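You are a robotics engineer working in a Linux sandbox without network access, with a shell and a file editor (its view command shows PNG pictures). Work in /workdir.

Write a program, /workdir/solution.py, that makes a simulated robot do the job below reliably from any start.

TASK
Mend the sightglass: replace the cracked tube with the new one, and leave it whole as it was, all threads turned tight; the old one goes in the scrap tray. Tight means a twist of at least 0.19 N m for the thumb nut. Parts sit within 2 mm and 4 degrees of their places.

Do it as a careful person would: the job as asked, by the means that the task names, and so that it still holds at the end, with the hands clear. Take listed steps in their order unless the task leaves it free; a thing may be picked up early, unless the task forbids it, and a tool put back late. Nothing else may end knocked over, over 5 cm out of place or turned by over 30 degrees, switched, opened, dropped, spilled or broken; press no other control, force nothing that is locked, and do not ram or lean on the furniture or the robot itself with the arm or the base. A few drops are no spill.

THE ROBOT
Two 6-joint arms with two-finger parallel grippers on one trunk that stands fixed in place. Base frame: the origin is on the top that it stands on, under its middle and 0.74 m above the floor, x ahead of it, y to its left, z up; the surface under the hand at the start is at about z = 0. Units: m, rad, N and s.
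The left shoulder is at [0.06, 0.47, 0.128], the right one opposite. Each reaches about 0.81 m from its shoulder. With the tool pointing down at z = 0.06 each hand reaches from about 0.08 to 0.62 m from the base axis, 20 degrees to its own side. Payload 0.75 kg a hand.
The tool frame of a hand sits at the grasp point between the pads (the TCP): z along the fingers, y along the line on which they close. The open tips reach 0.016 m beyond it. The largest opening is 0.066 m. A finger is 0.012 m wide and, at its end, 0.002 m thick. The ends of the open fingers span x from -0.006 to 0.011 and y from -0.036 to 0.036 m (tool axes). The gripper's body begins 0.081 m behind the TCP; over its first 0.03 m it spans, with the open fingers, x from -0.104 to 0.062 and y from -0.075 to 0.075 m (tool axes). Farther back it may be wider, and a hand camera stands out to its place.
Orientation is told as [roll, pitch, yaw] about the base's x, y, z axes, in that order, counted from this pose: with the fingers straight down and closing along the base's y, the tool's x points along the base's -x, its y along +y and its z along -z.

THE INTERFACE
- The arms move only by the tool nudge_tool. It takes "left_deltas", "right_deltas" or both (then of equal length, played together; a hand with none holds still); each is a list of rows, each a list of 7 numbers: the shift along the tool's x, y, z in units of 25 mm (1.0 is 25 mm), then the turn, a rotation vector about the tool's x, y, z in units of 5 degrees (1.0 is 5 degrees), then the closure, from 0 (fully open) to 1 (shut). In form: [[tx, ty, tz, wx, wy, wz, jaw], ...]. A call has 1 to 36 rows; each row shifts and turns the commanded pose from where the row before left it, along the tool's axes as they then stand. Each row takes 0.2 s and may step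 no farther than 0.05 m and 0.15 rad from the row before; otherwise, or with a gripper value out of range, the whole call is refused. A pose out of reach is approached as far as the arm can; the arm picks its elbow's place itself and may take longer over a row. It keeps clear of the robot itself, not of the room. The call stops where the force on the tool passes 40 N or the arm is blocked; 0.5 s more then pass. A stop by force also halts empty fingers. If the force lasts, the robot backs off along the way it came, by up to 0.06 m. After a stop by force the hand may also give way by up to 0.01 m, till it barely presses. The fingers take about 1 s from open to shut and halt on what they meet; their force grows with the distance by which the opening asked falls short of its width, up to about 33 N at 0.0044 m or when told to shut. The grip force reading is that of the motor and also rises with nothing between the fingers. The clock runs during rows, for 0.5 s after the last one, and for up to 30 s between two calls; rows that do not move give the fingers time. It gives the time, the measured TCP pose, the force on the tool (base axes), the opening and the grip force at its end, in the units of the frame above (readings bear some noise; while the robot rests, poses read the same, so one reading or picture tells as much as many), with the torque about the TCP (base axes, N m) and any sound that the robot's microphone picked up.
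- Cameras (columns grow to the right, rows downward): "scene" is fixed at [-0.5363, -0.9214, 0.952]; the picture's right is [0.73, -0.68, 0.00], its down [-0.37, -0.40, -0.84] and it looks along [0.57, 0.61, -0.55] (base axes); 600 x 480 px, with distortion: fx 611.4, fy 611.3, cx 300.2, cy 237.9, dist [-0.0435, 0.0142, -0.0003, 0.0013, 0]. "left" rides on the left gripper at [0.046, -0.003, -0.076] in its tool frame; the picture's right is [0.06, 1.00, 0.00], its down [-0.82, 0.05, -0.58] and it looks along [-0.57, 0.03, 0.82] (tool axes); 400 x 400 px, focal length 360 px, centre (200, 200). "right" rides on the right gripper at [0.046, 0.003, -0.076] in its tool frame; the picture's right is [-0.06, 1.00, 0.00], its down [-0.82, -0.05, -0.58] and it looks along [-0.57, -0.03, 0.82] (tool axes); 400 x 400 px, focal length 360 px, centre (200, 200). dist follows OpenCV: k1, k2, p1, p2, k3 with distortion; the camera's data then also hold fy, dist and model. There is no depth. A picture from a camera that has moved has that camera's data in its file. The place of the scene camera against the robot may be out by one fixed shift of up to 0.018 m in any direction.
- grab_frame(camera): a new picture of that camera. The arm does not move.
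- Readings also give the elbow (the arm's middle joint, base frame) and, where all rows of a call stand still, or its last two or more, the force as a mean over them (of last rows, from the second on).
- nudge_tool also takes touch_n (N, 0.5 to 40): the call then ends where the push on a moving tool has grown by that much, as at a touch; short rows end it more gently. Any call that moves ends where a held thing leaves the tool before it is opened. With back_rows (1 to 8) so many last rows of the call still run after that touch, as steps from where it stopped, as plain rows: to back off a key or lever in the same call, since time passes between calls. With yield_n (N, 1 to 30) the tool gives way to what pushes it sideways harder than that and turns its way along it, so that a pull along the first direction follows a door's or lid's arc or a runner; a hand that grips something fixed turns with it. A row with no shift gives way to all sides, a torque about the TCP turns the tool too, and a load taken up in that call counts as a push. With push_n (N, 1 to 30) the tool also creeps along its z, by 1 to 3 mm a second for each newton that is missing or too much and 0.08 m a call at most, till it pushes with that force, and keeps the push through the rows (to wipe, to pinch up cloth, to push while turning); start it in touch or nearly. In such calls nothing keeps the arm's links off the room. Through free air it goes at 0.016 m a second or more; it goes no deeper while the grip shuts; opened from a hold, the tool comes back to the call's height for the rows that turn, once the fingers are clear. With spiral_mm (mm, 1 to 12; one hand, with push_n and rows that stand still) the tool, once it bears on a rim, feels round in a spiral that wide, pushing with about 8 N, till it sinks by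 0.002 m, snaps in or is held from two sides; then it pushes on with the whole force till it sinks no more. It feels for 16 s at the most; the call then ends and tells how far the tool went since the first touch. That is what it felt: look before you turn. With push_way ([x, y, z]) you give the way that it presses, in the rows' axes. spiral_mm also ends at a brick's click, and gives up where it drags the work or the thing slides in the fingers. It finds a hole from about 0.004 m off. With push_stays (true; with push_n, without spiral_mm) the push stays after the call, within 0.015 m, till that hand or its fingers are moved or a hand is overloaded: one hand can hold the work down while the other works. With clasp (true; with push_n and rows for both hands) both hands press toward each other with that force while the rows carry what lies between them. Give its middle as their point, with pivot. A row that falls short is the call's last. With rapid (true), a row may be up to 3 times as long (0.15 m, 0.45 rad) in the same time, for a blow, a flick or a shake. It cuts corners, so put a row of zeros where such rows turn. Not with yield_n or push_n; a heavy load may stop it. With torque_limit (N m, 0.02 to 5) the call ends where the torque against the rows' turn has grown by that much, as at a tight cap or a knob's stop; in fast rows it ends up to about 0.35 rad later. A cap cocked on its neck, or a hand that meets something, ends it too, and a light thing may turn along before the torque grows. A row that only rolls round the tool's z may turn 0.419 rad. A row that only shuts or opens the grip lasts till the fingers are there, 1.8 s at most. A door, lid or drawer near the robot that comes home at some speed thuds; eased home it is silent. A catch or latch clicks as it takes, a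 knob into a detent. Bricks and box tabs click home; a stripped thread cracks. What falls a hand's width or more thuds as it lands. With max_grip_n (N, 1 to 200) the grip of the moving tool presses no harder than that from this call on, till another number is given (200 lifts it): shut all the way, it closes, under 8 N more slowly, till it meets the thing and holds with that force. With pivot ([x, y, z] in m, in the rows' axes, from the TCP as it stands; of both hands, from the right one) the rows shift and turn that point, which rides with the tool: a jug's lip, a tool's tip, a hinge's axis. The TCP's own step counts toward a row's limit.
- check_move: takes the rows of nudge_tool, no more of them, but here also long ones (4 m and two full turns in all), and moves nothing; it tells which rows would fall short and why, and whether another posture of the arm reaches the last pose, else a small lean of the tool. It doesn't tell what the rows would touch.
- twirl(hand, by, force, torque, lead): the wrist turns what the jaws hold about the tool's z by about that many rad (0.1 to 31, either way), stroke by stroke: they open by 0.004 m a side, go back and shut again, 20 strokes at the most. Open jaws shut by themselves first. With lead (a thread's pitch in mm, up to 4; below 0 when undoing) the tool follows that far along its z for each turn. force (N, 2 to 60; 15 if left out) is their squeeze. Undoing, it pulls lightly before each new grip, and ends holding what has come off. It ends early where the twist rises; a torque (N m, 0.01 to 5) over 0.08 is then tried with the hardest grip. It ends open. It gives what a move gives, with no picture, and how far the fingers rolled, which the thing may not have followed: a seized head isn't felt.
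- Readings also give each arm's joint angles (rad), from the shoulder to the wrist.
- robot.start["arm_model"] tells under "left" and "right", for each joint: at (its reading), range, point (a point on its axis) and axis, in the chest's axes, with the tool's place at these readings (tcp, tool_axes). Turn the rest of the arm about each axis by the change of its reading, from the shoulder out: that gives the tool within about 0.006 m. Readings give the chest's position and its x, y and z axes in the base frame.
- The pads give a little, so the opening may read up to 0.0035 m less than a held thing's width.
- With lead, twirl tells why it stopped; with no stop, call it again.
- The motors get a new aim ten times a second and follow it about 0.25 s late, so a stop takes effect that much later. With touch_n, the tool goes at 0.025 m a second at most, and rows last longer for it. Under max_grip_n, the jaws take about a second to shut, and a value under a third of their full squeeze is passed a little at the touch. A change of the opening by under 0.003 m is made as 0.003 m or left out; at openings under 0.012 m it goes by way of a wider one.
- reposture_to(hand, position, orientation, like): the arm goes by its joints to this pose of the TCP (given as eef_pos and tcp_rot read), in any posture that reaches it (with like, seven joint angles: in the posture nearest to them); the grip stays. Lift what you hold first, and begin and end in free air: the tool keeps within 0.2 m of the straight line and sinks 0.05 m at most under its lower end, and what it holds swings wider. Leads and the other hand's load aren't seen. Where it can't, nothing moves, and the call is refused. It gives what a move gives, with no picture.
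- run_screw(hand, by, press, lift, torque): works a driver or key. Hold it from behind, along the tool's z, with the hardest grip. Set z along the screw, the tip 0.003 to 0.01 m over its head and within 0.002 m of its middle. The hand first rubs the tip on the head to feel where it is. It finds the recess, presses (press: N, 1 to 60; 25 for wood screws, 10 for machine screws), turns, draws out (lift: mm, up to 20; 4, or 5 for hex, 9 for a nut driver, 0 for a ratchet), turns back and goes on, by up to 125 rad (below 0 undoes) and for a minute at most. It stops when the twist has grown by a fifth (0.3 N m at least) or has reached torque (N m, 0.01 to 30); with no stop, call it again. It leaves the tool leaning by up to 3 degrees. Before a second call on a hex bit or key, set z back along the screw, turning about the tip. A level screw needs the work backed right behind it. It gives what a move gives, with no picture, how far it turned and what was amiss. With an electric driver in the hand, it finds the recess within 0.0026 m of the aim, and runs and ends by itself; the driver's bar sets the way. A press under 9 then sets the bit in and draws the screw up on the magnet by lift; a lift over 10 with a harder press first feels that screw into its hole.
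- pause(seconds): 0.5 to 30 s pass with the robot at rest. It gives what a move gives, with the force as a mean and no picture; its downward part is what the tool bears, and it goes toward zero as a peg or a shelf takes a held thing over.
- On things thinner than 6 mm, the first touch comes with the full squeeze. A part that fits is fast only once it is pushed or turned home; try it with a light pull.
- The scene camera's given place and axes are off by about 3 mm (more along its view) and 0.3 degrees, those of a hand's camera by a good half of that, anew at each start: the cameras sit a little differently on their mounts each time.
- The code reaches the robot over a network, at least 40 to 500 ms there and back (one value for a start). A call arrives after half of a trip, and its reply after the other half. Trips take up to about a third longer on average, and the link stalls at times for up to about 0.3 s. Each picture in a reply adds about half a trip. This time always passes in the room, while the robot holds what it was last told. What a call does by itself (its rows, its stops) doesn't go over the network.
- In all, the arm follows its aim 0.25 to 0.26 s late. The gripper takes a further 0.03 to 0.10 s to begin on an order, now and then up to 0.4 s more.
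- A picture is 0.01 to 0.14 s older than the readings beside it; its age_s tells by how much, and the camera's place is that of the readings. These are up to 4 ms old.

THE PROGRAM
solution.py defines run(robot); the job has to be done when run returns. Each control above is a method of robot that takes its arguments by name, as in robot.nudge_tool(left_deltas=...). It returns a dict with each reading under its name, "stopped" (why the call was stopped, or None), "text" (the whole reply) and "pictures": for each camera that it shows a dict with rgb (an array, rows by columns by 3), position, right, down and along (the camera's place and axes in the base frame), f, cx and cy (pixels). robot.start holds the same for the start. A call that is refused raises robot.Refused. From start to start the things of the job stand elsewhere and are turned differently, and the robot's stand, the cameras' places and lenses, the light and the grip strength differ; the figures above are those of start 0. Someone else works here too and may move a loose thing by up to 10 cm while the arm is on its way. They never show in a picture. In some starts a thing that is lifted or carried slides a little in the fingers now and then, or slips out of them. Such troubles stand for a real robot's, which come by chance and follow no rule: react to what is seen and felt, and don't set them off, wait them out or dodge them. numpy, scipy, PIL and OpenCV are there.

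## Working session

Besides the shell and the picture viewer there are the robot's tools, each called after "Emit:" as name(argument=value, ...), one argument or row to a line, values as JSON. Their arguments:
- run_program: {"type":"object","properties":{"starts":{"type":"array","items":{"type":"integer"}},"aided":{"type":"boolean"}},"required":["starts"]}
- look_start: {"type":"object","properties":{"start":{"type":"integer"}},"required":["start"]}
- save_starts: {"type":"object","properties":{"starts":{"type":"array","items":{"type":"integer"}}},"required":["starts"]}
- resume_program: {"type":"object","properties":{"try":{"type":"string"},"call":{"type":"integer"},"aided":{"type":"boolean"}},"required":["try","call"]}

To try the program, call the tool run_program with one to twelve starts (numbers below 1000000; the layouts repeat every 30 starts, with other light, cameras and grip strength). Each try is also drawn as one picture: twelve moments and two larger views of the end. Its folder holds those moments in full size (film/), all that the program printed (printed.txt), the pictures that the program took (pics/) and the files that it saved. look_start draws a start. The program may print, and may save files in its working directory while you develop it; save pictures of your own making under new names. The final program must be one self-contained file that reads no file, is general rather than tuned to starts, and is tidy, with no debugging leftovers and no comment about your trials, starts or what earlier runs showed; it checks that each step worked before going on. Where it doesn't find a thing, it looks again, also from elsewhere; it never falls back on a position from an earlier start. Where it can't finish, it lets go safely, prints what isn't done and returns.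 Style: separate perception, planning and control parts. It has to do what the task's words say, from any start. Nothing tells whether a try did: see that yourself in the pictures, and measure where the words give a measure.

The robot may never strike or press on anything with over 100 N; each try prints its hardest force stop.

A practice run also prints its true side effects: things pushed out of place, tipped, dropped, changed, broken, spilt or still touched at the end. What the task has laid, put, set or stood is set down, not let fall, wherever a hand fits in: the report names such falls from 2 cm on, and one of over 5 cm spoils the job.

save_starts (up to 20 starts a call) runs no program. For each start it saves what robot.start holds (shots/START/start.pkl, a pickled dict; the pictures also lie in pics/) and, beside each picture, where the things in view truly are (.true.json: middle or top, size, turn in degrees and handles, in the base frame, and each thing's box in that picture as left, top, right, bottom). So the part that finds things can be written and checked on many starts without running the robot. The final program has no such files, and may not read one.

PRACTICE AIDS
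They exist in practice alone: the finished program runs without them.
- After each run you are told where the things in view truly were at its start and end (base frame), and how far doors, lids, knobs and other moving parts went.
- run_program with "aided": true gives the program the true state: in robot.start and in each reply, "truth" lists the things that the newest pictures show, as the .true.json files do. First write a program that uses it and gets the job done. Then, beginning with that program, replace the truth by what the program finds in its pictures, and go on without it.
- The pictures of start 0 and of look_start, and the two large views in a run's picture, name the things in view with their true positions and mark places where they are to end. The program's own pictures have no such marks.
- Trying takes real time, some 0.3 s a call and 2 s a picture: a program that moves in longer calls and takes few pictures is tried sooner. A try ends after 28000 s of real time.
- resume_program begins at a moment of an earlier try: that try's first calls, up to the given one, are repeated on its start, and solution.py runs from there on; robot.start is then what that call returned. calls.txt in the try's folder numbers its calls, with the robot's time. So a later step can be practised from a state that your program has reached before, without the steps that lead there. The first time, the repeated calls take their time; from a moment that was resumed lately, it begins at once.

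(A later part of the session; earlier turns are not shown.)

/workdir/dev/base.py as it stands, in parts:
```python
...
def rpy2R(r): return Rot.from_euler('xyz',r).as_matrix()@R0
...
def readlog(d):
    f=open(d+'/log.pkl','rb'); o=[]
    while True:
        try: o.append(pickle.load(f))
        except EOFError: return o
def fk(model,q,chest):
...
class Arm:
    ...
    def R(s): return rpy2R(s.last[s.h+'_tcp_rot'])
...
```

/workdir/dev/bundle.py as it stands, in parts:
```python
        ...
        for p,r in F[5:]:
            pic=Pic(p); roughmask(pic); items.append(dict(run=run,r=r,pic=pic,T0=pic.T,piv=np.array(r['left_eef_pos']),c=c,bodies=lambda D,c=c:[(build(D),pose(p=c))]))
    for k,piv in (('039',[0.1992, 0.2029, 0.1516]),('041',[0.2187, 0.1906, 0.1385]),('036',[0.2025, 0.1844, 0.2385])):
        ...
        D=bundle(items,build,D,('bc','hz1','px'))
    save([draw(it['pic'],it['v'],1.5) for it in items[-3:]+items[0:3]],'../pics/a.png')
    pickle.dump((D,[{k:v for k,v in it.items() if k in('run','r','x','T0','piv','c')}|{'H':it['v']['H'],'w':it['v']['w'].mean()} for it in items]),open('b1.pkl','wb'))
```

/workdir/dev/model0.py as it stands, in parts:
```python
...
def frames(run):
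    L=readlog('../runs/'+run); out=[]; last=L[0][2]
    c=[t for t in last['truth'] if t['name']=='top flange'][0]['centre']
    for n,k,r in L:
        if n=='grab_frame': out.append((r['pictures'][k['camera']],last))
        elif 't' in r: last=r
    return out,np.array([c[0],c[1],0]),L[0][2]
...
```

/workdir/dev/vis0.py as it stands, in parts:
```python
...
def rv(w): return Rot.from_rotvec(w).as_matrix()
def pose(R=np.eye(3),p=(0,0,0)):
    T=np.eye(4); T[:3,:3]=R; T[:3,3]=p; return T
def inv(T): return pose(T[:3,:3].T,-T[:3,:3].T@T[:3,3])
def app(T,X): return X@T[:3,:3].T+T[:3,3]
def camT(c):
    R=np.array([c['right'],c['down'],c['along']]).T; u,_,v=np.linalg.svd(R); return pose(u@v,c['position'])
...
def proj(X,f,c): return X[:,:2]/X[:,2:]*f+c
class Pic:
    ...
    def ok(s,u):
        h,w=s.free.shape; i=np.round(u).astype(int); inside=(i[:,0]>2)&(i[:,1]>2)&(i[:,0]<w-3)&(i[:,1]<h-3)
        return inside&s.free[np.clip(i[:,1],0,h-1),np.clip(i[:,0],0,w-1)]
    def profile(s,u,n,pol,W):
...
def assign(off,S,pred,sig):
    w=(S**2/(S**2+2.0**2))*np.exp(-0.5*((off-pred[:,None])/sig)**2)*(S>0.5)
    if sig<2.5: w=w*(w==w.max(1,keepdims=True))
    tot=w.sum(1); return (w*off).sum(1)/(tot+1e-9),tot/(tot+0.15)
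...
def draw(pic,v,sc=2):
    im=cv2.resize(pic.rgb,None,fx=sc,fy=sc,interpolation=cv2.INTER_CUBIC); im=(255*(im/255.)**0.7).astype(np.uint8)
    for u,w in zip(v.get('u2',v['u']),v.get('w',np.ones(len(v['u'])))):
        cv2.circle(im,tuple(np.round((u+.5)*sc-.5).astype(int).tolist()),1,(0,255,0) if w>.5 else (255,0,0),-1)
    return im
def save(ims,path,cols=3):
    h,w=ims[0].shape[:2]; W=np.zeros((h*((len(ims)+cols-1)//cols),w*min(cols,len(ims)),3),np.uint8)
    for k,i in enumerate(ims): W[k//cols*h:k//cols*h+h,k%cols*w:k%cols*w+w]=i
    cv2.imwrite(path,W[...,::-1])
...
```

View /workdir/pics/a.png

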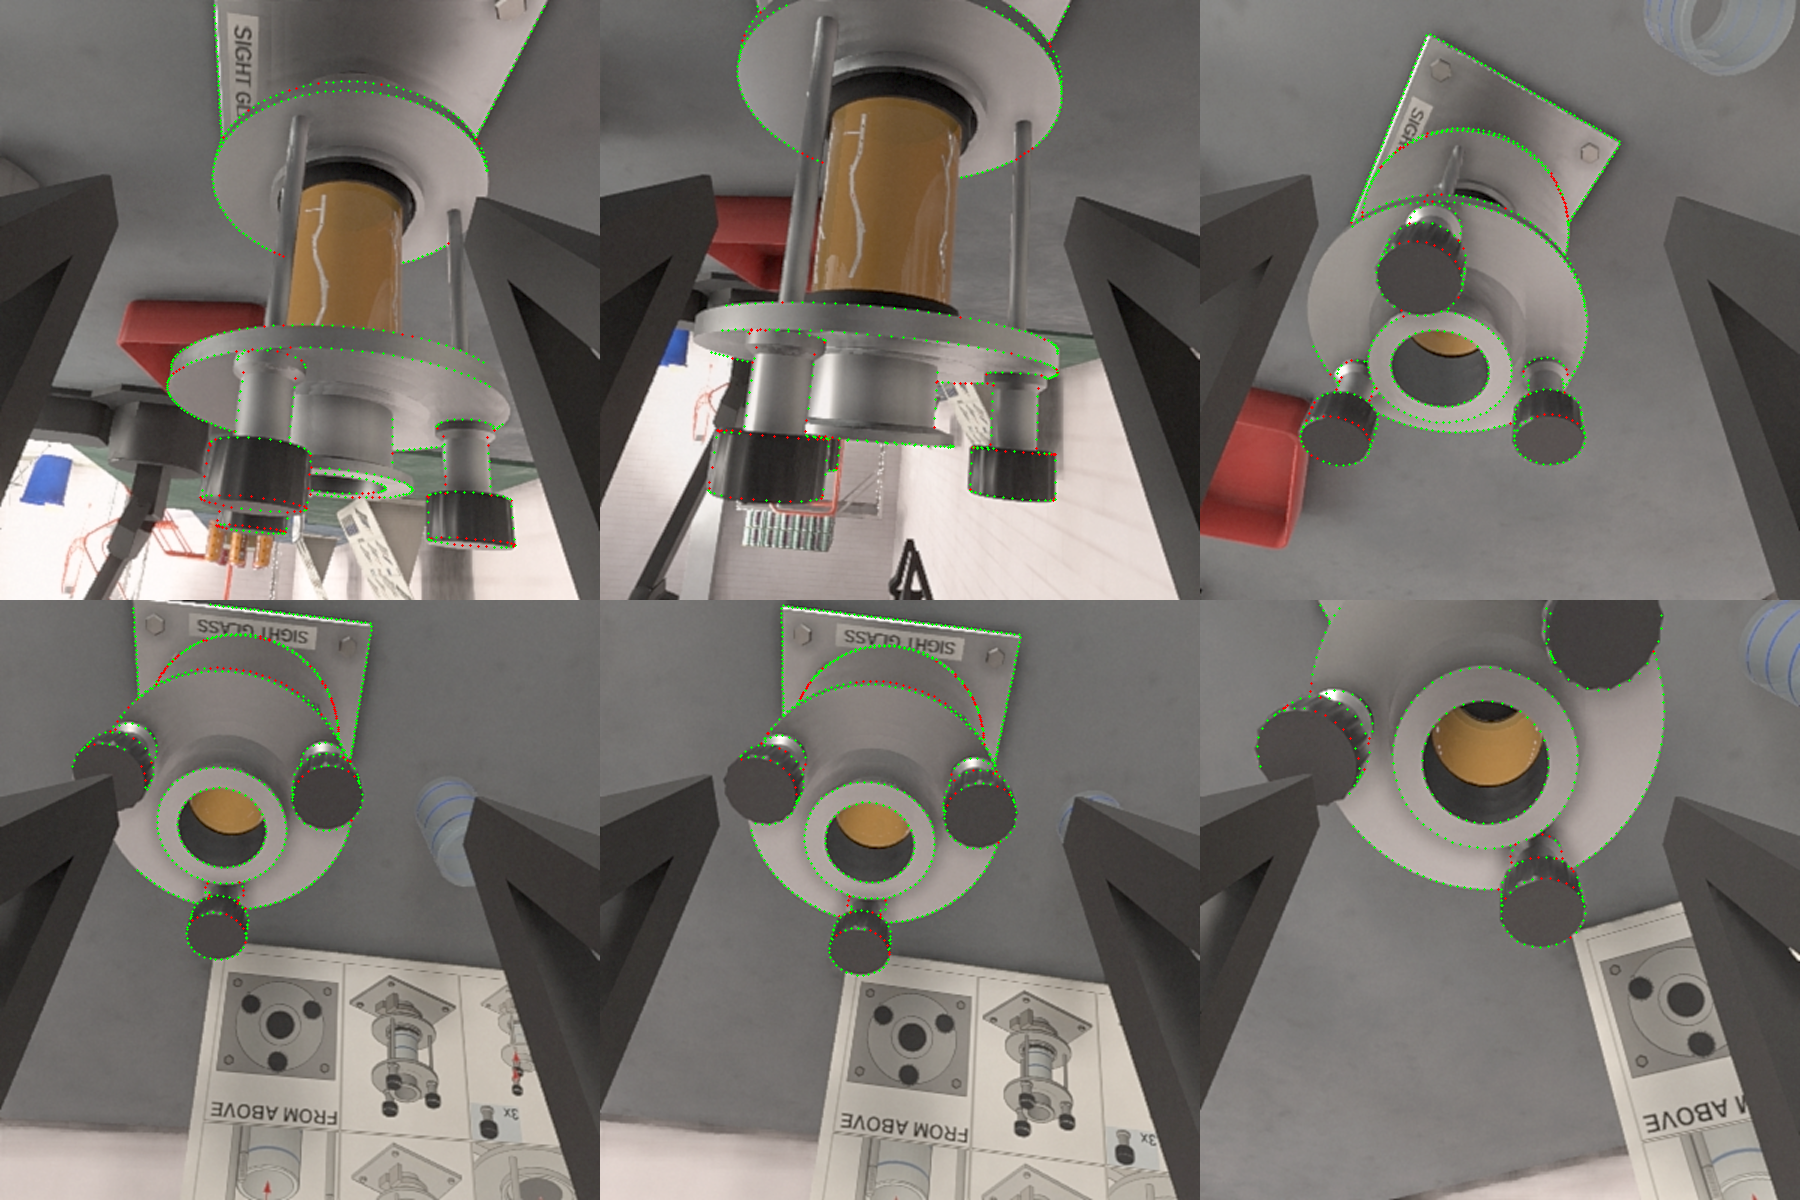

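```bash
cd /workdir/dev; cat > t2.py <<'E'
from model0 import *
D,items=pickle.load(open('b1.pkl','rb'))
for run in ('006_start0','006_start2','006_start16'):
    st=readlog('../runs/'+run)[0][2]; m=st['arm_model']['left']; ch=np.array(st['chest position'])
    A=[];y=[];W=[];its=[it for it in items if it['run']==run]
    for it in its:
        r=it['r']; q=np.array(r['left_joint angles']); p,R,J=fk(m,q,ch)
        Cj=it['T0'][:3,3]-it['piv']
        E=np.zeros((6,6)); E[:3,:3]=R; E[3:,3:]=R; E[:3,3:]=np.cross(R.T,-Cj).T
        A.append(np.c_[J,E]); y.append(it['x']); W.append(np.linalg.inv(np.linalg.inv(it['H'])+np.diag([.0005]*3+[.003]*3)**2))
    L=np.diag(1/np.r_[[.05]*6,[.002]*3,[.003]*3]**2)
    th=np.linalg.solve(sum(a.T@w@a for a,w in zip(A,W))+L,sum(a.T@w@b for a,w,b in zip(A,W,y)))
    print(run,'dq',np.degrees(th[:6]),'he',th[6:9]*1e3,np.degrees(th[9:]))
    for it,a,b in zip(its,A,y):
        e=b-a@th; r=it['r']
        if run!='006_start16':print(np.round(b[:3]*1e3,1),np.round(np.degrees(b[3:]),1),'| res',np.round(e[:3]*1e3,1),np.round(np.degrees(e[3:]),1),'dq',np.round(np.degrees(np.linalg.solve(a[:,:6],e)),1),'F',r['left_contact_force'],r['left_ft_torque'],'w%.2f'%it['w'])
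    E=np.array([b-a@th for a,b in zip(A,y)]); print('rms',E[:,:3].std(0)*1e3,np.degrees(E[:,3:].std(0)), 'meas sd',np.mean([np.sqrt(np.diag(np.linalg.inv(it['H']))) for it in its],0)*1e3)
E
python3 t2.py
```

```text
006_start0 dq [-1.0675  0.3805 -0.4263  1.2452  1.908   1.6084] he [0.8607 1.5161 0.1263] [ 0.0326  0.078  -0.0183]
[ 0.7  7.3 -0.8] [1.4 1.8 2.4] | res [ 0.7  0.7 -0.3] [-0.  -0.1 -0.1] dq [-0.1 -0.1  0.2 -0.1 -0.1 -0.2] F [-0.4, -0.4, 5.5] [0.2, 0.14, -0.04] w0.72
[-0.1  7.4 -1.1] [1.5 1.9 2.4] | res [-0.3  0.9 -0.3] [0.1 0.  0. ] dq [ 0.  -0.1  0.2 -0.   0.1  0. ] F [3.1, -8.6, 5.6] [0.23, 0.0, -0.03] w0.74
[ 0.2  7.  -0.1] [1.3 2.2 2.9] | res [-0.7 -0.2  0.5] [0.  0.3 0.2] dq [-0.   0.1 -0.2  0.2  0.3  0.2] F [-1.4, 0.6, 2.6] [0.25, 0.2, 0.01] w0.75
[ 1.2  6.9 -1.7] [1.1 2.  2.7] | res [ 0.5 -0.2 -0.7] [-0.1  0.1  0. ] dq [-0.1 -0.   0.2  0.1 -0.3 -0.1] F [1.0, -5.2, -1.1] [-0.25, 0.0, -0.04] w0.72
[ 0.6  6.3 -0.7] [1.2 2.  2.5] | res [-0.3 -0.5 -0.2] [-0. -0.  0.] dq [ 0.1  0.   0.  -0.  -0.1  0.1] F [-4.7, 8.7, -7.7] [-0.18, -0.19, 0.02] w0.76
[ 1.7  7.  -0.9] [1.2 2.3 2.7] | res [0.3 0.4 0.2] [-0.   0.2  0.1] dq [-0.2 -0.  -0.   0.2  0.1 -0. ] F [4.7, -10.0, 5.8] [0.15, 0.15, -0.03] w0.75
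[ 1.6  6.2 -0.7] [1.1 2.  2.4] | res [ 0.4  0.2 -0.4] [-0.1  0.  -0.1] dq [-0.1 -0.1  0.2  0.1 -0.2 -0.2] F [-5.4, 8.4, -8.2] [-0.28, -0.06, 0.0] w0.74
[ 1.4  7.4 -2. ] [1.1 2.1 2.7] | res [-0.4  1.  -0.8] [0.  0.1 0.1] dq [-0.  -0.2  0.4  0.1 -0.1  0. ] F [-4.0, 8.7, -5.6] [0.21, 0.19, 0.0] w0.74
[ 2.   5.5 -0.5] [1.3 1.8 2.5] | res [-0.2 -0.2  0.1] [ 0.1 -0.1  0. ] dq [ 0.1  0.  -0.1 -0.2  0.   0.1] F [-5.6, 10.0, -7.8] [-0.18, -0.2, 0.07] w0.74
[2.  4.8 0. ] [1.4 1.7 2.1] | res [ 0.2 -0.5 -0.3] [ 0.1 -0.2 -0.1] dq [ 0.1  0.1 -0.1 -0.2  0.  -0. ] F [-0.3, -0.4, -5.7] [-0.14, -0.17, 0.04] w0.75
[ 1.4  4.3 -0. ] [1.1 2.  2.5] | res [-0.4 -0.6  0.6] [0.1 0.  0. ] dq [ 0.1  0.1 -0.3 -0.   0.3  0.1] F [-3.7, 4.6, -1.0] [0.18, 0.19, -0.03] w0.71
[ 2.6  5.1 -1.1] [0.8 1.9 2.5] | res [ 0.4 -0.1  0.3] [-0.1  0.1 -0.2] dq [-0.1  0.  -0.1  0.2 -0.  -0.3] F [-4.6, 10.0, -8.7] [-0.22, -0.06, -0.07] w0.76
[ 2.8  4.5 -0.6] [1.4 1.9 2.5] | res [0.4 0.2 0.2] [ 0.2  0.  -0.1] dq [-0.1  0.1 -0.2 -0.   0.3 -0.1] F [0.4, -1.9, 5.1] [0.3, 0.09, 0.06] w0.73
[ 1.4  4.1 -1.4] [0.9 1.7 2.2] | res [-0.7 -0.7  0. ] [-0.1 -0.1 -0.2] dq [ 0.1 -0.   0.  -0.  -0.1 -0.1] F [-7.4, 12.0, -10.3] [-0.21, -0.02, -0.03] w0.75
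[2.6 5.3 0.3] [1.3 1.8 2.7] | res [ 0.1 -0.1  0.8] [ 0.2 -0.1 -0. ] dq [ 0.1  0.1 -0.3 -0.1  0.3  0. ] F [6.4, -11.8, 3.7] [0.22, 0.02, 0.0] w0.73
[ 2.7  5.5 -0.6] [1.1 1.4 2.8] | res [ 0.5 -0.  -0.4] [-0.1 -0.1 -0. ] dq [-0.  -0.   0.1 -0.1 -0.2  0. ] F [0.3, -0.9, -5.9] [-0.24, -0.03, -0.08] w0.76
[ 1.1  6.1 -1.2] [1.2 1.9 2.3] | res [ 0.  -0.6 -1. ] [ 0.   0.  -0.1] dq [ 0.   0.1  0.1 -0.  -0.2 -0. ] F [-0.1, -0.5, -6.2] [-0.22, -0.16, -0.03] w0.75
[ 2.   7.2 -0.9] [1.  2.3 2.9] | res [-0.   0.2  0.4] [-0.1  0.4  0.1] dq [-0.2 -0.  -0.1  0.4  0.1 -0.1] F [1.1, -0.9, 4.7] [0.18, 0.18, 0.02] w0.78
[ 0.9  7.3 -0.7] [1.4 1.9 2.6] | res [ 0.2  0.4 -0.2] [0. 0. 0.] dq [-0.1 -0.1  0.1  0.  -0.  -0. ] F [-2.7, 10.0, -6.8] [-0.29, -0.19, -0.04] w0.74
[0.4 6.7 1.7] [1.4 1.3 2.4] | res [-0.4 -0.3  0.4] [-0.1 -0.3  0.1] dq [ 0.2 -0.1  0.  -0.2 -0.1  0.2] F [-5.2, 11.4, -6.5] [-0.18, -0.14, 0.08] w0.79
[ 0.2  6.1 -0.9] [1.4 1.6 2.3] | res [-0.1 -0.2 -0.4] [ 0.  -0.  -0.1] dq [ 0.   0.   0.  -0.1 -0.  -0.1] F [0.9, -1.4, -4.9] [0.22, 0.1, -0.04] w0.72
[-0.2  4.9  0.9] [1.5 2.6 2.5] | res [ 0.3 -0.9  1.2] [0.4 0.3 0.1] dq [-0.   0.5 -0.8  0.1  0.8  0.2] F [6.1, -10.0, 3.1] [0.2, 0.09, -0.03] w0.75
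[ 0.3  5.  -0.3] [1.1 2.  2.3] | res [ 1.2 -0.2  0.1] [-0.1  0.2 -0.4] dq [-0.3  0.1 -0.2  0.2  0.  -0.7] F [1.3, -2.5, -2.9] [-0.27, -0.04, -0.02] w0.75
[ 0.7  6.7 -2.9] [1.  1.5 2.3] | res [-0.1  0.9 -0.6] [-0.1 -0.1 -0.2] dq [ 0.  -0.5  0.9 -0.1 -0.6 -0.1] F [-2.5, 12.2, -10.1] [-0.19, 0.02, -0.08] w0.75
rms [0.4427 0.5035 0.5106] [0.119  0.1577 0.1338] meas sd [0.2996 0.3178 0.3292 2.4311 2.2834 3.0197]
006_start2 dq [-1.6168 -0.1872 -0.2838  2.0059  1.6134 -5.2196] he [-0.3536  0.5942 -1.8923] [-0.0088 -0.14    0.0132]
[3.1 6.4 5.1] [ 0.6  2.2 -3.8] | res [ 0.4 -0.   0.4] [-0.   0.1 -0.1] dq [-0.1  0.  -0.1  0.1  0.1 -0.2] F [-1.1, 7.0, -2.0] [0.2, 0.09, -0.03] w0.74
[3.5 6.5 3.7] [ 1.3  2.4 -3.7] | res [ 0.7 -0.3 -0.2] [-0.2  0.3 -0.2] dq [-0.3 -0.1  0.1  0.3 -0.2 -0.4] F [0.6, 0.1, -4.4] [-0.24, 0.01, -0.05] w0.75
[3.2 6.7 4.7] [ 0.8  2.1 -3.8] | res [0.6 0.5 0.1] [ 0.  -0.   0.2] dq [-0.1 -0.1  0.1 -0.   0.   0.1] F [-0.6, -0.6, -5.1] [-0.23, -0.07, 0.04] w0.74
[3.4 6.6 5.6] [-0.4  1.8 -4.3] | res [ 0.4  0.9 -0.3] [ 0.2 -0.2  0. ] dq [ 0.  -0.1  0.1 -0.2  0.1 -0. ] F [0.8, -7.3, 2.2] [-0.19, -0.16, 0.11] w0.74
[2.2 6.2 5. ] [ 0.6  2.3 -3.6] | res [-0.6  0.3  0.3] [0.1 0.1 0.2] dq [ 0.  -0.  -0.   0.1  0.2  0.3] F [0.4, -1.3, 4.9] [0.18, 0.09, 0.05] w0.77
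[1.8 5.5 5.3] [-0.   3.1 -3.7] | res [-1.1 -0.1  0. ] [-0.4 -0.2 -0.1] dq [ 0.2 -0.3  0.4 -0.  -0.4  0.1] F [-3.8, 10.4, -6.9] [-0.21, 0.02, -0.03] w0.79
[2.7 5.4 4.7] [ 0.4  2.7 -3.6] | res [-0.1  0.2 -0. ] [-0.   0.3 -0.1] dq [-0.2  0.  -0.   0.3  0.1 -0.2] F [3.9, -11.0, 4.2] [0.21, -0.01, 0.03] w0.78
[1.7 5.  4. ] [ 0.3  2.9 -3.9] | res [-0.1 -0.5 -0.8] [-0.  -0.2  0. ] dq [ 0.1  0.   0.2 -0.2 -0.2  0.1] F [-3.8, 9.4, -8.2] [-0.17, 0.02, -0.01] w0.76
[1.3 5.7 5.4] [ 0.4  2.2 -3.5] | res [-0.6  0.3  0.8] [ 0.1 -0.2  0.3] dq [ 0.2 -0.1 -0.1 -0.2  0.2  0.4] F [0.4, -5.8, 4.9] [0.23, -0.01, 0.03] w0.74
[1.5 4.9 3.3] [ 0.7  3.4 -3.7] | res [ 0.9 -0.5 -0.7] [-0.1 -0.1 -0.1] dq [-0.1  0.   0.1 -0.1 -0.3 -0.2] F [0.4, 0.2, -5.2] [-0.2, 0.01, -0.01] w0.77
[1.7 5.4 5.4] [ 0.7  2.5 -3.6] | res [-0.   0.4  0.7] [0.2 0.1 0. ] dq [-0.   0.1 -0.2  0.   0.4  0. ] F [1.8, -5.9, 3.7] [0.2, -0.05, 0.05] w0.75
[0.1 4.7 3.6] [ 0.1  1.9 -4.1] | res [-0.1 -1.  -1.1] [0.2 0.1 0.1] dq [ 0.1  0.3 -0.2 -0.   0.1  0.2] F [-0.5, -0.4, -5.9] [-0.1, -0.16, 0.05] w0.76
[1.5 5.9 4.2] [ 0.4  2.7 -3.7] | res [ 0.7  0.2 -0.4] [0.1 0.3 0.3] dq [-0.3  0.1 -0.1  0.3  0.1  0.1] F [-3.2, 8.8, -6.8] [-0.22, -0.05, 0.01] w0.74
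[1.6 6.7 3.3] [ 1.5  2.4 -3.5] | res [-0.1  0.3  0.3] [-0.1  0.1 -0.1] dq [-0.1 -0.1  0.1  0.2 -0.1 -0.2] F [1.4, -1.0, 5.0] [0.19, 0.12, 0.02] w0.75
[1.1 4.7 4.5] [ 0.3  2.4 -3.8] | res [ 0.2 -0.4 -0.2] [ 0.2 -0.1 -0.1] dq [ 0.1  0.2 -0.2 -0.1  0.1 -0. ] F [4.2, -10.4, 4.4] [-0.2, -0.17, -0.01] w0.78
[1.3 5.5 3.9] [ 0.7  2.7 -3.6] | res [ 0.3  0.  -0.1] [-0.1  0.1 -0. ] dq [-0.1 -0.   0.   0.1 -0.1 -0.1] F [1.7, -3.6, 4.1] [-0.01, 0.04, -0.02] w0.77
[2.3 5.5 4.1] [ 0.4  2.3 -4. ] | res [ 0.3 -0.2 -0.6] [ 0.   0.  -0.1] dq [-0.1  0.1  0.   0.  -0.1 -0.2] F [-1.2, 5.6, -5.8] [-0.08, -0.09, 0.01] w0.74
[2.  5.9 4.6] [ 0.7  2.7 -3.6] | res [-0.3  0.1  0.4] [-0.3  0.  -0.1] dq [-0.  -0.2  0.2  0.1 -0.2 -0.1] F [0.8, -0.5, 4.1] [0.17, 0.15, -0.01] w0.76
[3.5 6.8 4.6] [ 0.8  2.2 -4. ] | res [ 0.8  0.5 -0.1] [0. 0. 0.] dq [-0.2 -0.1  0.1  0.  -0.  -0.1] F [1.0, -0.3, -5.1] [-0.2, -0.12, -0.01] w0.73
[2.7 6.6 4.4] [ 1.1  2.3 -3.8] | res [0.1 0.  0.2] [-0.1  0.2  0.1] dq [-0.1 -0.  -0.   0.2  0.   0. ] F [0.5, -4.7, 6.3] [0.19, 0.12, 0.05] w0.73
[2.7 6.2 4.6] [ 0.9  2.2 -4.1] | res [ 0.4 -0.7  0. ] [ 0.2  0.2 -0.2] dq [-0.1  0.3 -0.4  0.1  0.3 -0.3] F [1.1, -2.3, 4.8] [0.25, 0.0, 0.01] w0.77
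[3.5 6.9 5. ] [ 0.8  2.2 -4. ] | res [-0.   0.2 -0. ] [ 0.1 -0.  -0. ] dq [ 0.  -0.   0.  -0.   0.1 -0. ] F [-1.8, 11.8, -6.9] [-0.21, -0.11, -0.03] w0.73
[4.  7.8 4.8] [ 1.   2.  -4.5] | res [-0.3  0.3  0.1] [ 0.1  0.  -0.1] dq [ 0.  -0.   0.   0.   0.1 -0.1] F [-2.5, 15.2, -10.4] [-0.25, -0.01, -0.05] w0.76
[2.3 6.2 4.6] [ 1.5  2.5 -4. ] | res [ 0.1 -1.1  1. ] [-0.   0.3 -0.6] dq [-0.2  0.2 -0.5  0.3  0.2 -0.8] F [1.5, -12.9, 3.5] [0.14, 0.11, 0.04] w0.76
rms [0.4669 0.4804 0.48  ] [0.1457 0.157  0.1876] meas sd [0.3257 0.3037 0.3356 2.3798 2.5948 2.954 ]
006_start16 dq [ 0.504   0.1146 -0.5488 -0.0147 -0.7759  0.4573] he [-0.5946  0.091  -0.3151] [ 0.0505  0.0314 -0.001 ]
rms [0.3236 0.1684 0.2297] [0.1052 0.1472 0.112 ] meas sd [0.2686 0.271  0.2981 2.4617 2.3476 2.7873]
```

```bash
cd /workdir/dev; cat > t3.py <<'E'
from base import *
import matplotlib; matplotlib.use('Agg'); import matplotlib.pyplot as plt
fig,ax=plt.subplots(2,6,figsize=(18,7))
for d in ('006_start0','006_start2'):
    L=readlog('../runs/'+d); st=L[0][2]; m=st['arm_model']['left']; ch=np.array(st['chest position'])
    E=[];T1=[];T2=[]
    for i,(n,k,r) in enumerate(L):
        if n=='cmd':
            q=np.array(r['left_joint angles']); p,R,J=fk(m,q,ch)
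            pm=np.array(r['left_eef_pos']);Rm=rpy2R(r['left_tcp_rot'])
            e=np.linalg.solve(J,np.r_[pm-k['p'],Rot.from_matrix(Rm@k['R'].T).as_rotvec()])
            F=np.array(r['left_contact_force']);T=np.array(r['left_ft_torque'])
            ax_=J[3:].T; 
            wrist=p-R[:,2]*0.2
            Jw=J[:3]+np.cross(J[3:].T,wrist-p).T
            E.append(e); T1.append(J.T@np.r_[F,T]); T2.append(np.r_[(Jw.T@F)[:3],(ax_@T)[3:]])
    E=np.array(E)*1e3;T1=np.array(T1);T2=np.array(T2)
    for j in range(6):
        ax[0,j].plot(E[:,j],T1[:,j],'.'); ax[1,j].plot(E[:,j],T2[:,j],'.')
plt.tight_layout(); plt.savefig('../pics/a.png',dpi=80)
E
python3 t3.py
```

```text
Traceback (most recent call last):
  File "/workdir/dev/t3.py", line 2, in <module>
    import matplotlib; matplotlib.use('Agg'); import matplotlib.pyplot as plt
    ^^^^^^^^^^^^^^^^^
ModuleNotFoundError: No module named 'matplotlib'
```

View /workdir/pics/a.png

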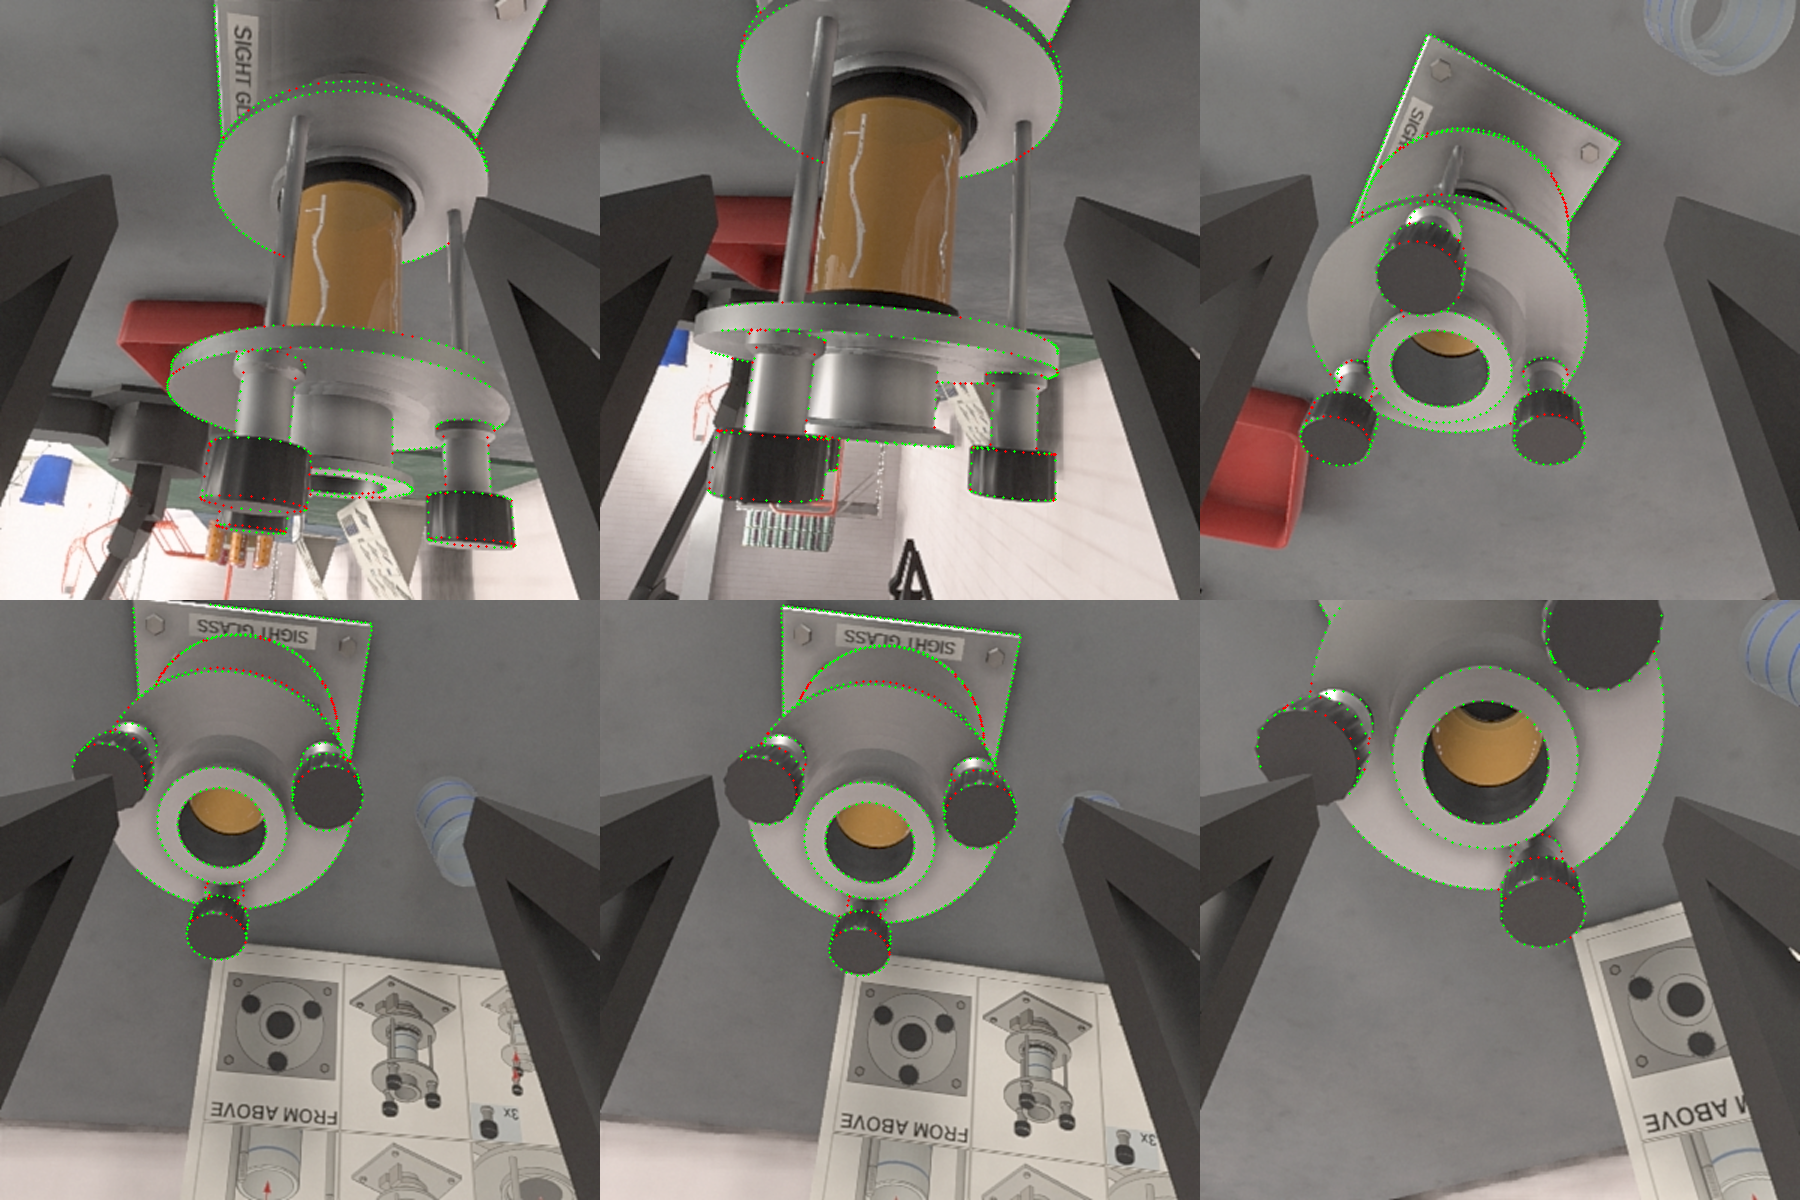

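```bash
cd /workdir/dev; cat > plot.py <<'E'
import numpy as np,cv2
COL=[(200,0,0),(0,140,0),(0,0,220),(0,140,200),(160,0,160),(0,0,0)]
def panel(series,title='',w=280,h=240,line=False):
    im=np.full((h,w,3),255,np.uint8); X=np.concatenate([s[0] for s in series]);Y=np.concatenate([s[1] for s in series])
    x0,x1,y0,y1=X.min(),X.max()+1e-9,Y.min(),Y.max()+1e-9
    f=lambda x,y:(int(10+(x-x0)/(x1-x0)*(w-20)),int(h-20-(y-y0)/(y1-y0)*(h-45)))
    cv2.line(im,f(x0,0),f(x1,0),(200,200,200));cv2.line(im,f(0,y0),f(0,y1),(200,200,200));cv2.rectangle(im,(0,0),(w-1,h-1),(0,0,0))
    for k,(x,y) in enumerate(series):
        P=[f(a,b) for a,b in zip(x,y)]
        for p in P: cv2.circle(im,p,2,COL[k%6],-1)
        if line: cv2.polylines(im,[np.array(P)],False,COL[k%6])
    cv2.putText(im,'%s y %.3g..%.3g'%(title,y0,y1),(4,14),0,.42,(0,0,0));cv2.putText(im,'x %.3g..%.3g'%(x0,x1),(4,h-4),0,.42,(0,0,0)); return im
def grid(P,cols,path):
    while len(P)%cols: P.append(P[0]*0+255)
    cv2.imwrite(path,np.vstack([np.hstack(P[i:i+cols]) for i in range(0,len(P),cols)]))
E
cat > t3.py <<'E'
from base import *
from plot import *
S=[[] for _ in range(12)]
for d in ('006_start0','006_start2'):
    L=readlog('../runs/'+d); st=L[0][2]; m=st['arm_model']['left']; ch=np.array(st['chest position'])
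    E=[];T1=[];T2=[]
    for i,(n,k,r) in enumerate(L):
        if n=='cmd':
            q=np.array(r['left_joint angles']); p,R,J=fk(m,q,ch)
            pm=np.array(r['left_eef_pos']);Rm=rpy2R(r['left_tcp_rot'])
            e=np.linalg.solve(J,np.r_[pm-k['p'],Rot.from_matrix(Rm@k['R'].T).as_rotvec()])
            F=np.array(r['left_contact_force']);T=np.array(r['left_ft_torque'])
            ax_=J[3:].T; 
            wrist=p-R[:,2]*0.2
            Jw=J[:3]+np.cross(J[3:].T,wrist-p).T
            E.append(e); T1.append(J.T@np.r_[F,T]); T2.append(np.r_[(Jw.T@F)[:3],(ax_@T)[3:]])
    E=np.array(E)*1e3;T1=np.array(T1);T2=np.array(T2)
    for j in range(6):
        S[j].append((E[:,j],T1[:,j])); S[6+j].append((E[:,j],T2[:,j]))
grid([panel(s,str(i%6+1)) for i,s in enumerate(S)],6,'../pics/a.png')
E
python3 t3.py
```

```text
(no output)
```

View /workdir/pics/a.png

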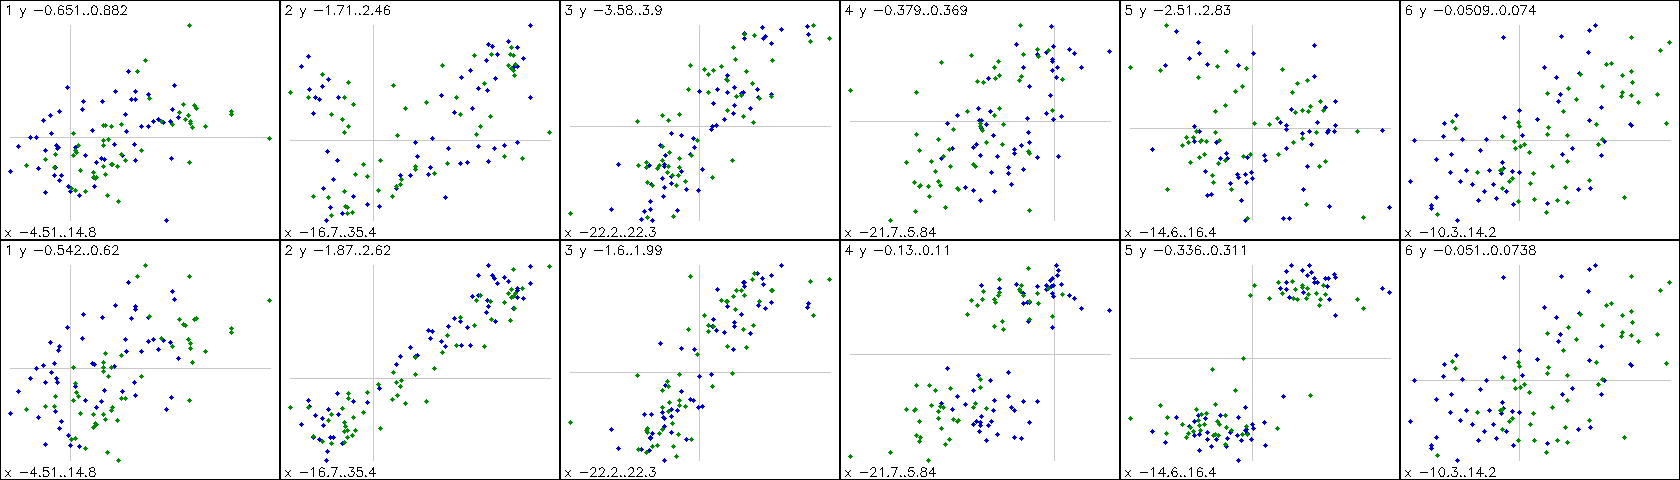

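```bash
cd /workdir/dev; cat > t4.py <<'E'
from model0 import *
F,c,st=frames('006_start2')
ims=[]
for p,r in F[:5]:
    pic=Pic(p); Tt=pose(rpy2R(r['left_tcp_rot']),r['left_eef_pos']); M=inv(Tt)@pic.T; print(r['left_width'])
    im=cv2.resize(pic.rgb,None,fx=2,fy=2,interpolation=cv2.INTER_CUBIC); ims.append((255*(im/255.)**0.5).astype(np.uint8))
M[:3,3]+=np.array([-0.35,0.59,-1.9])*1e-3
def back(u,y):
    d=M[:3,:3]@np.r_[(np.array(u)-pic.c)/pic.f,1]; return M[:3,3]+d*(y-M[1,3])/d[1]
for u in ((83,108),(89,140),(0,365)): print(back(u,-.033)*1e3)
for u in ((318,123),(313,152),(383,400)): print(back(u,.033)*1e3)
save([ims[4],ims[1]],'../pics/a.png',2)
E
python3 t4.py
```

```text
0.0458
0.0259
0.0129
0.0
0.0661
[  6.55 -33.    21.55]
[ -4.363 -33.     23.319]
[-15.1436 -33.     -43.2515]
[ 8.5666 33.     15.3558]
[ 0.6758 33.     13.3344]
[-14.7682  33.     -47.4078]
```

View /workdir/pics/a.png

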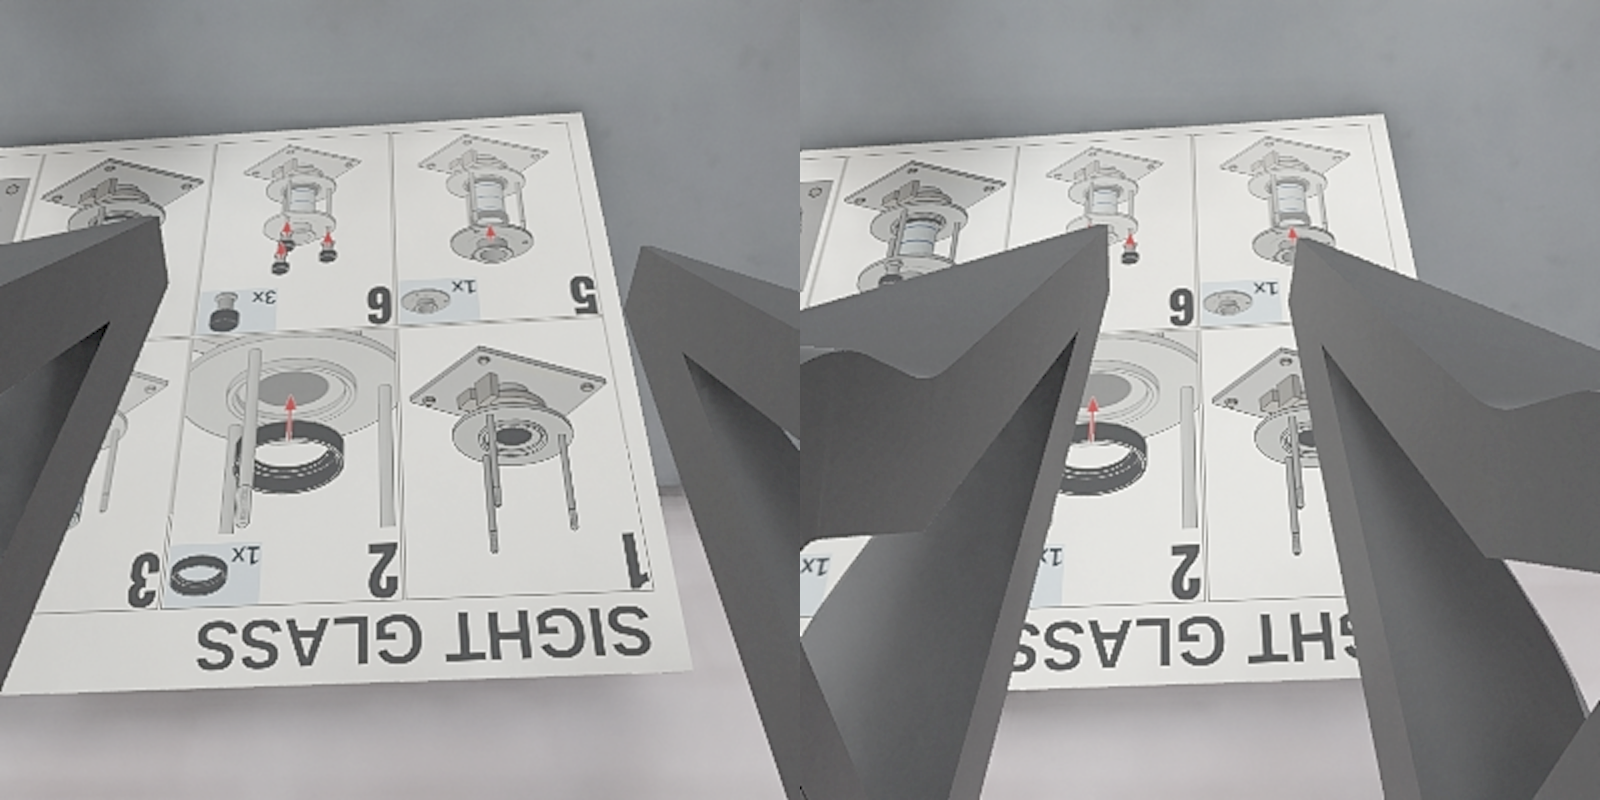

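```bash
cd /workdir/dev; cat > t5.py <<'E'
from model0 import *
from scipy.optimize import least_squares
# polyline: outer back, outer tip, inner near tip, inner far tip, far back
G0=np.array([[.014,.028,-.03],[.0075,.002,.0165],[.0075,0,.0165],[-.002,0,.0165],[-.014,.001,-.04]])
def fing(G,w,b=0):
    L=[]
    for s in (-1,1):
        P=G*[1,s,1]+[0,s*w/2+b,0]
        for i in (0,2,3): L.append((P[i],P[i+1]))
    return L
fr=np.linspace(.08,.92,25)
def pts(G,w): 
    L=fing(G,w); return np.concatenate([a+(b-a)*(fr if i%3!=1 else fr[::4])[:,None] for i,(a,b) in enumerate(L)]),np.concatenate([np.tile(b-a,(25 if i%3!=1 else 7,1)) for i,(a,b) in enumerate(L)]),np.concatenate([np.full(25 if i%3!=1 else 7,1 if i<3 else -1) for i in range(6)])
groups=[]
for run,he in (('006_start0',[.86,1.52,.13]),('006_start2',[-.35,.59,-1.9]),('006_start16',[-.6,.09,-.3])):
    F,c,st=frames(run); groups.append([np.array(he)*1e-3,[(Pic(p),inv(pose(rpy2R(r['left_tcp_rot']),r['left_eef_pos']))@camT(p),r['left_width']) for p,r in (F[0],F[1],F[2],F[4])]])
for s in range(30):
    st=pickle.load(open(f'../shots/{s}/start.pkl','rb'))
    for h in ('left','right'):
        p=st['pictures'][h]; groups.append([None,[(Pic(p),inv(pose(rpy2R(st[h+'_tcp_rot']),st[h+'_eef_pos']))@camT(p),st[h+'_width'])]])
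G=G0.copy(); X=np.zeros((len(groups),6))
for i in range(3): X[i,:3]=groups[i][0]
def cam(M,x): return pose(rv(x[3:])@M[:3,:3],M[:3,3]+x[:3])
def mkG(g):
    G=g.reshape(5,3).copy(); return G
for sig in (10,8,6,4,3,2,1.5,1,1,1):
    n=15+6*len(groups); A=np.zeros((n,n)); b=np.zeros(n); R=[];WW=[]
    for gi,(he,its) in enumerate(groups):
        for pic,M,w in its:
            def U(g,x): return proj(app(inv(cam(M,x)),pts(mkG(g),w)[0]),pic.f,pic.c)
            P,Tg,sg=pts(G,w); u=U(G.ravel(),X[gi]); t=proj(app(inv(cam(M,X[gi])),P+1e-3*Tg),pic.f,pic.c)-u; t/=np.linalg.norm(t,axis=1)[:,None]; nn=np.c_[t[:,1],-t[:,0]]*sg[:,None]
            off,S=pic.profile(u,nn,np.ones(len(u)),int(3*sig)+2); m,wt=assign(off,S,0*u[:,0],sig); wt=wt*pic.ok(u)
            J=np.zeros((len(u),21)); z=np.r_[G.ravel(),X[gi]]
            for k in range(21):
                z2=z.copy(); z2[k]+=1e-6; J[:,k]=((U(z2[:15],z2[15:])-u)*nn).sum(1)/1e-6
            ix=np.r_[0:15,15+6*gi:21+6*gi]; ww=wt/sig**2/2; A[np.ix_(ix,ix)]+=J.T@(J*ww[:,None]); b[ix]+=J.T@(ww*m); R.append(m);WW.append(wt)
        sd=np.array([.0015]*3+[.003]*3); mu=np.zeros(6)
        if he is not None: sd[:3]=[.0002,.0002,.001]; mu[:3]=he
        ix=np.r_[15+6*gi:21+6*gi]; A[ix,ix]+=1/sd**2; b[ix]+=(mu-X[gi])/sd**2
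    sd=np.full((5,3),.005); sd[0,2]=sd[4,2]=1e-6; ix=np.r_[0:15]; A[ix,ix]+=1/sd.ravel()**2; b[ix]+=(G0-G).ravel()/sd.ravel()**2
    for i,j in ((3,6),(5,8),(8,11)):
        e=np.zeros(n); e[i]=1;e[j]=-1; A+=np.outer(e,e)*1e9; b-=e*(G.ravel()[i]-G.ravel()[j])*1e9
    d=np.linalg.solve(A,b); G+=d[:15].reshape(5,3); X+=d[15:].reshape(-1,6)
print(G*1e3); print(X[:3]*1e3); print(X[3::2].mean(0)*1e3,X[3::2].std(0)*1e3,X[4::2].mean(0)*1e3,X[4::2].std(0)*1e3); print(X[[3,7,35]]*1e3)
R=np.concatenate(R);WW=np.concatenate(WW); print(np.sqrt((R**2*WW).sum()/WW.sum()),WW.mean())
ims=[]
for gi,k in ((1,0),(1,2),(5,0),(6,0),(19,0),(20,0)):
    pic,M,w=groups[gi][1][k]; ims.append(draw(pic,dict(u=proj(app(inv(cam(M,X[gi])),pts(G,w)[0]),pic.f,pic.c)),1))
save(ims,'../pics/a.png')
E
time python3 t5.py
```

```text
[[ 17.3363  23.7807 -30.    ]
 [  8.2014   3.1128  16.4676]
 [  8.2014   0.0528  16.4676]
 [ -1.4539   0.0321  16.4683]
 [-21.7328   5.6778 -40.    ]]
[[ 0.892   0.9588  0.9527  2.0988  0.6507  2.4443]
 [-0.2989 -0.0747 -1.4098  1.8271 -1.5607  0.3035]
 [-0.757   0.1775 -0.3613 -1.943   0.0946  0.2446]]
[ 0.4763  0.2085 -0.0585 -0.6568 -0.0631 -0.7105] [1.3508 1.2488 1.4673 0.9567 0.6108 1.3883] [-0.3305 -0.4487 -0.0411  0.6623  0.0961  0.8317] [1.5942 0.8304 1.6736 0.9282 0.6475 1.4564]
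[[ 0.9868  0.5341  0.5952 -0.6993  0.4223 -0.8504]
 [-0.1465 -0.2493 -1.2938 -0.6668 -0.2188  0.6951]
 [-0.6329  0.0832 -0.3272 -0.6318 -0.5089 -0.8246]]
0.3363684866581801 0.6129787080028772
real	0m4.321s
user	0m3.808s
sys	0m0.625s
```

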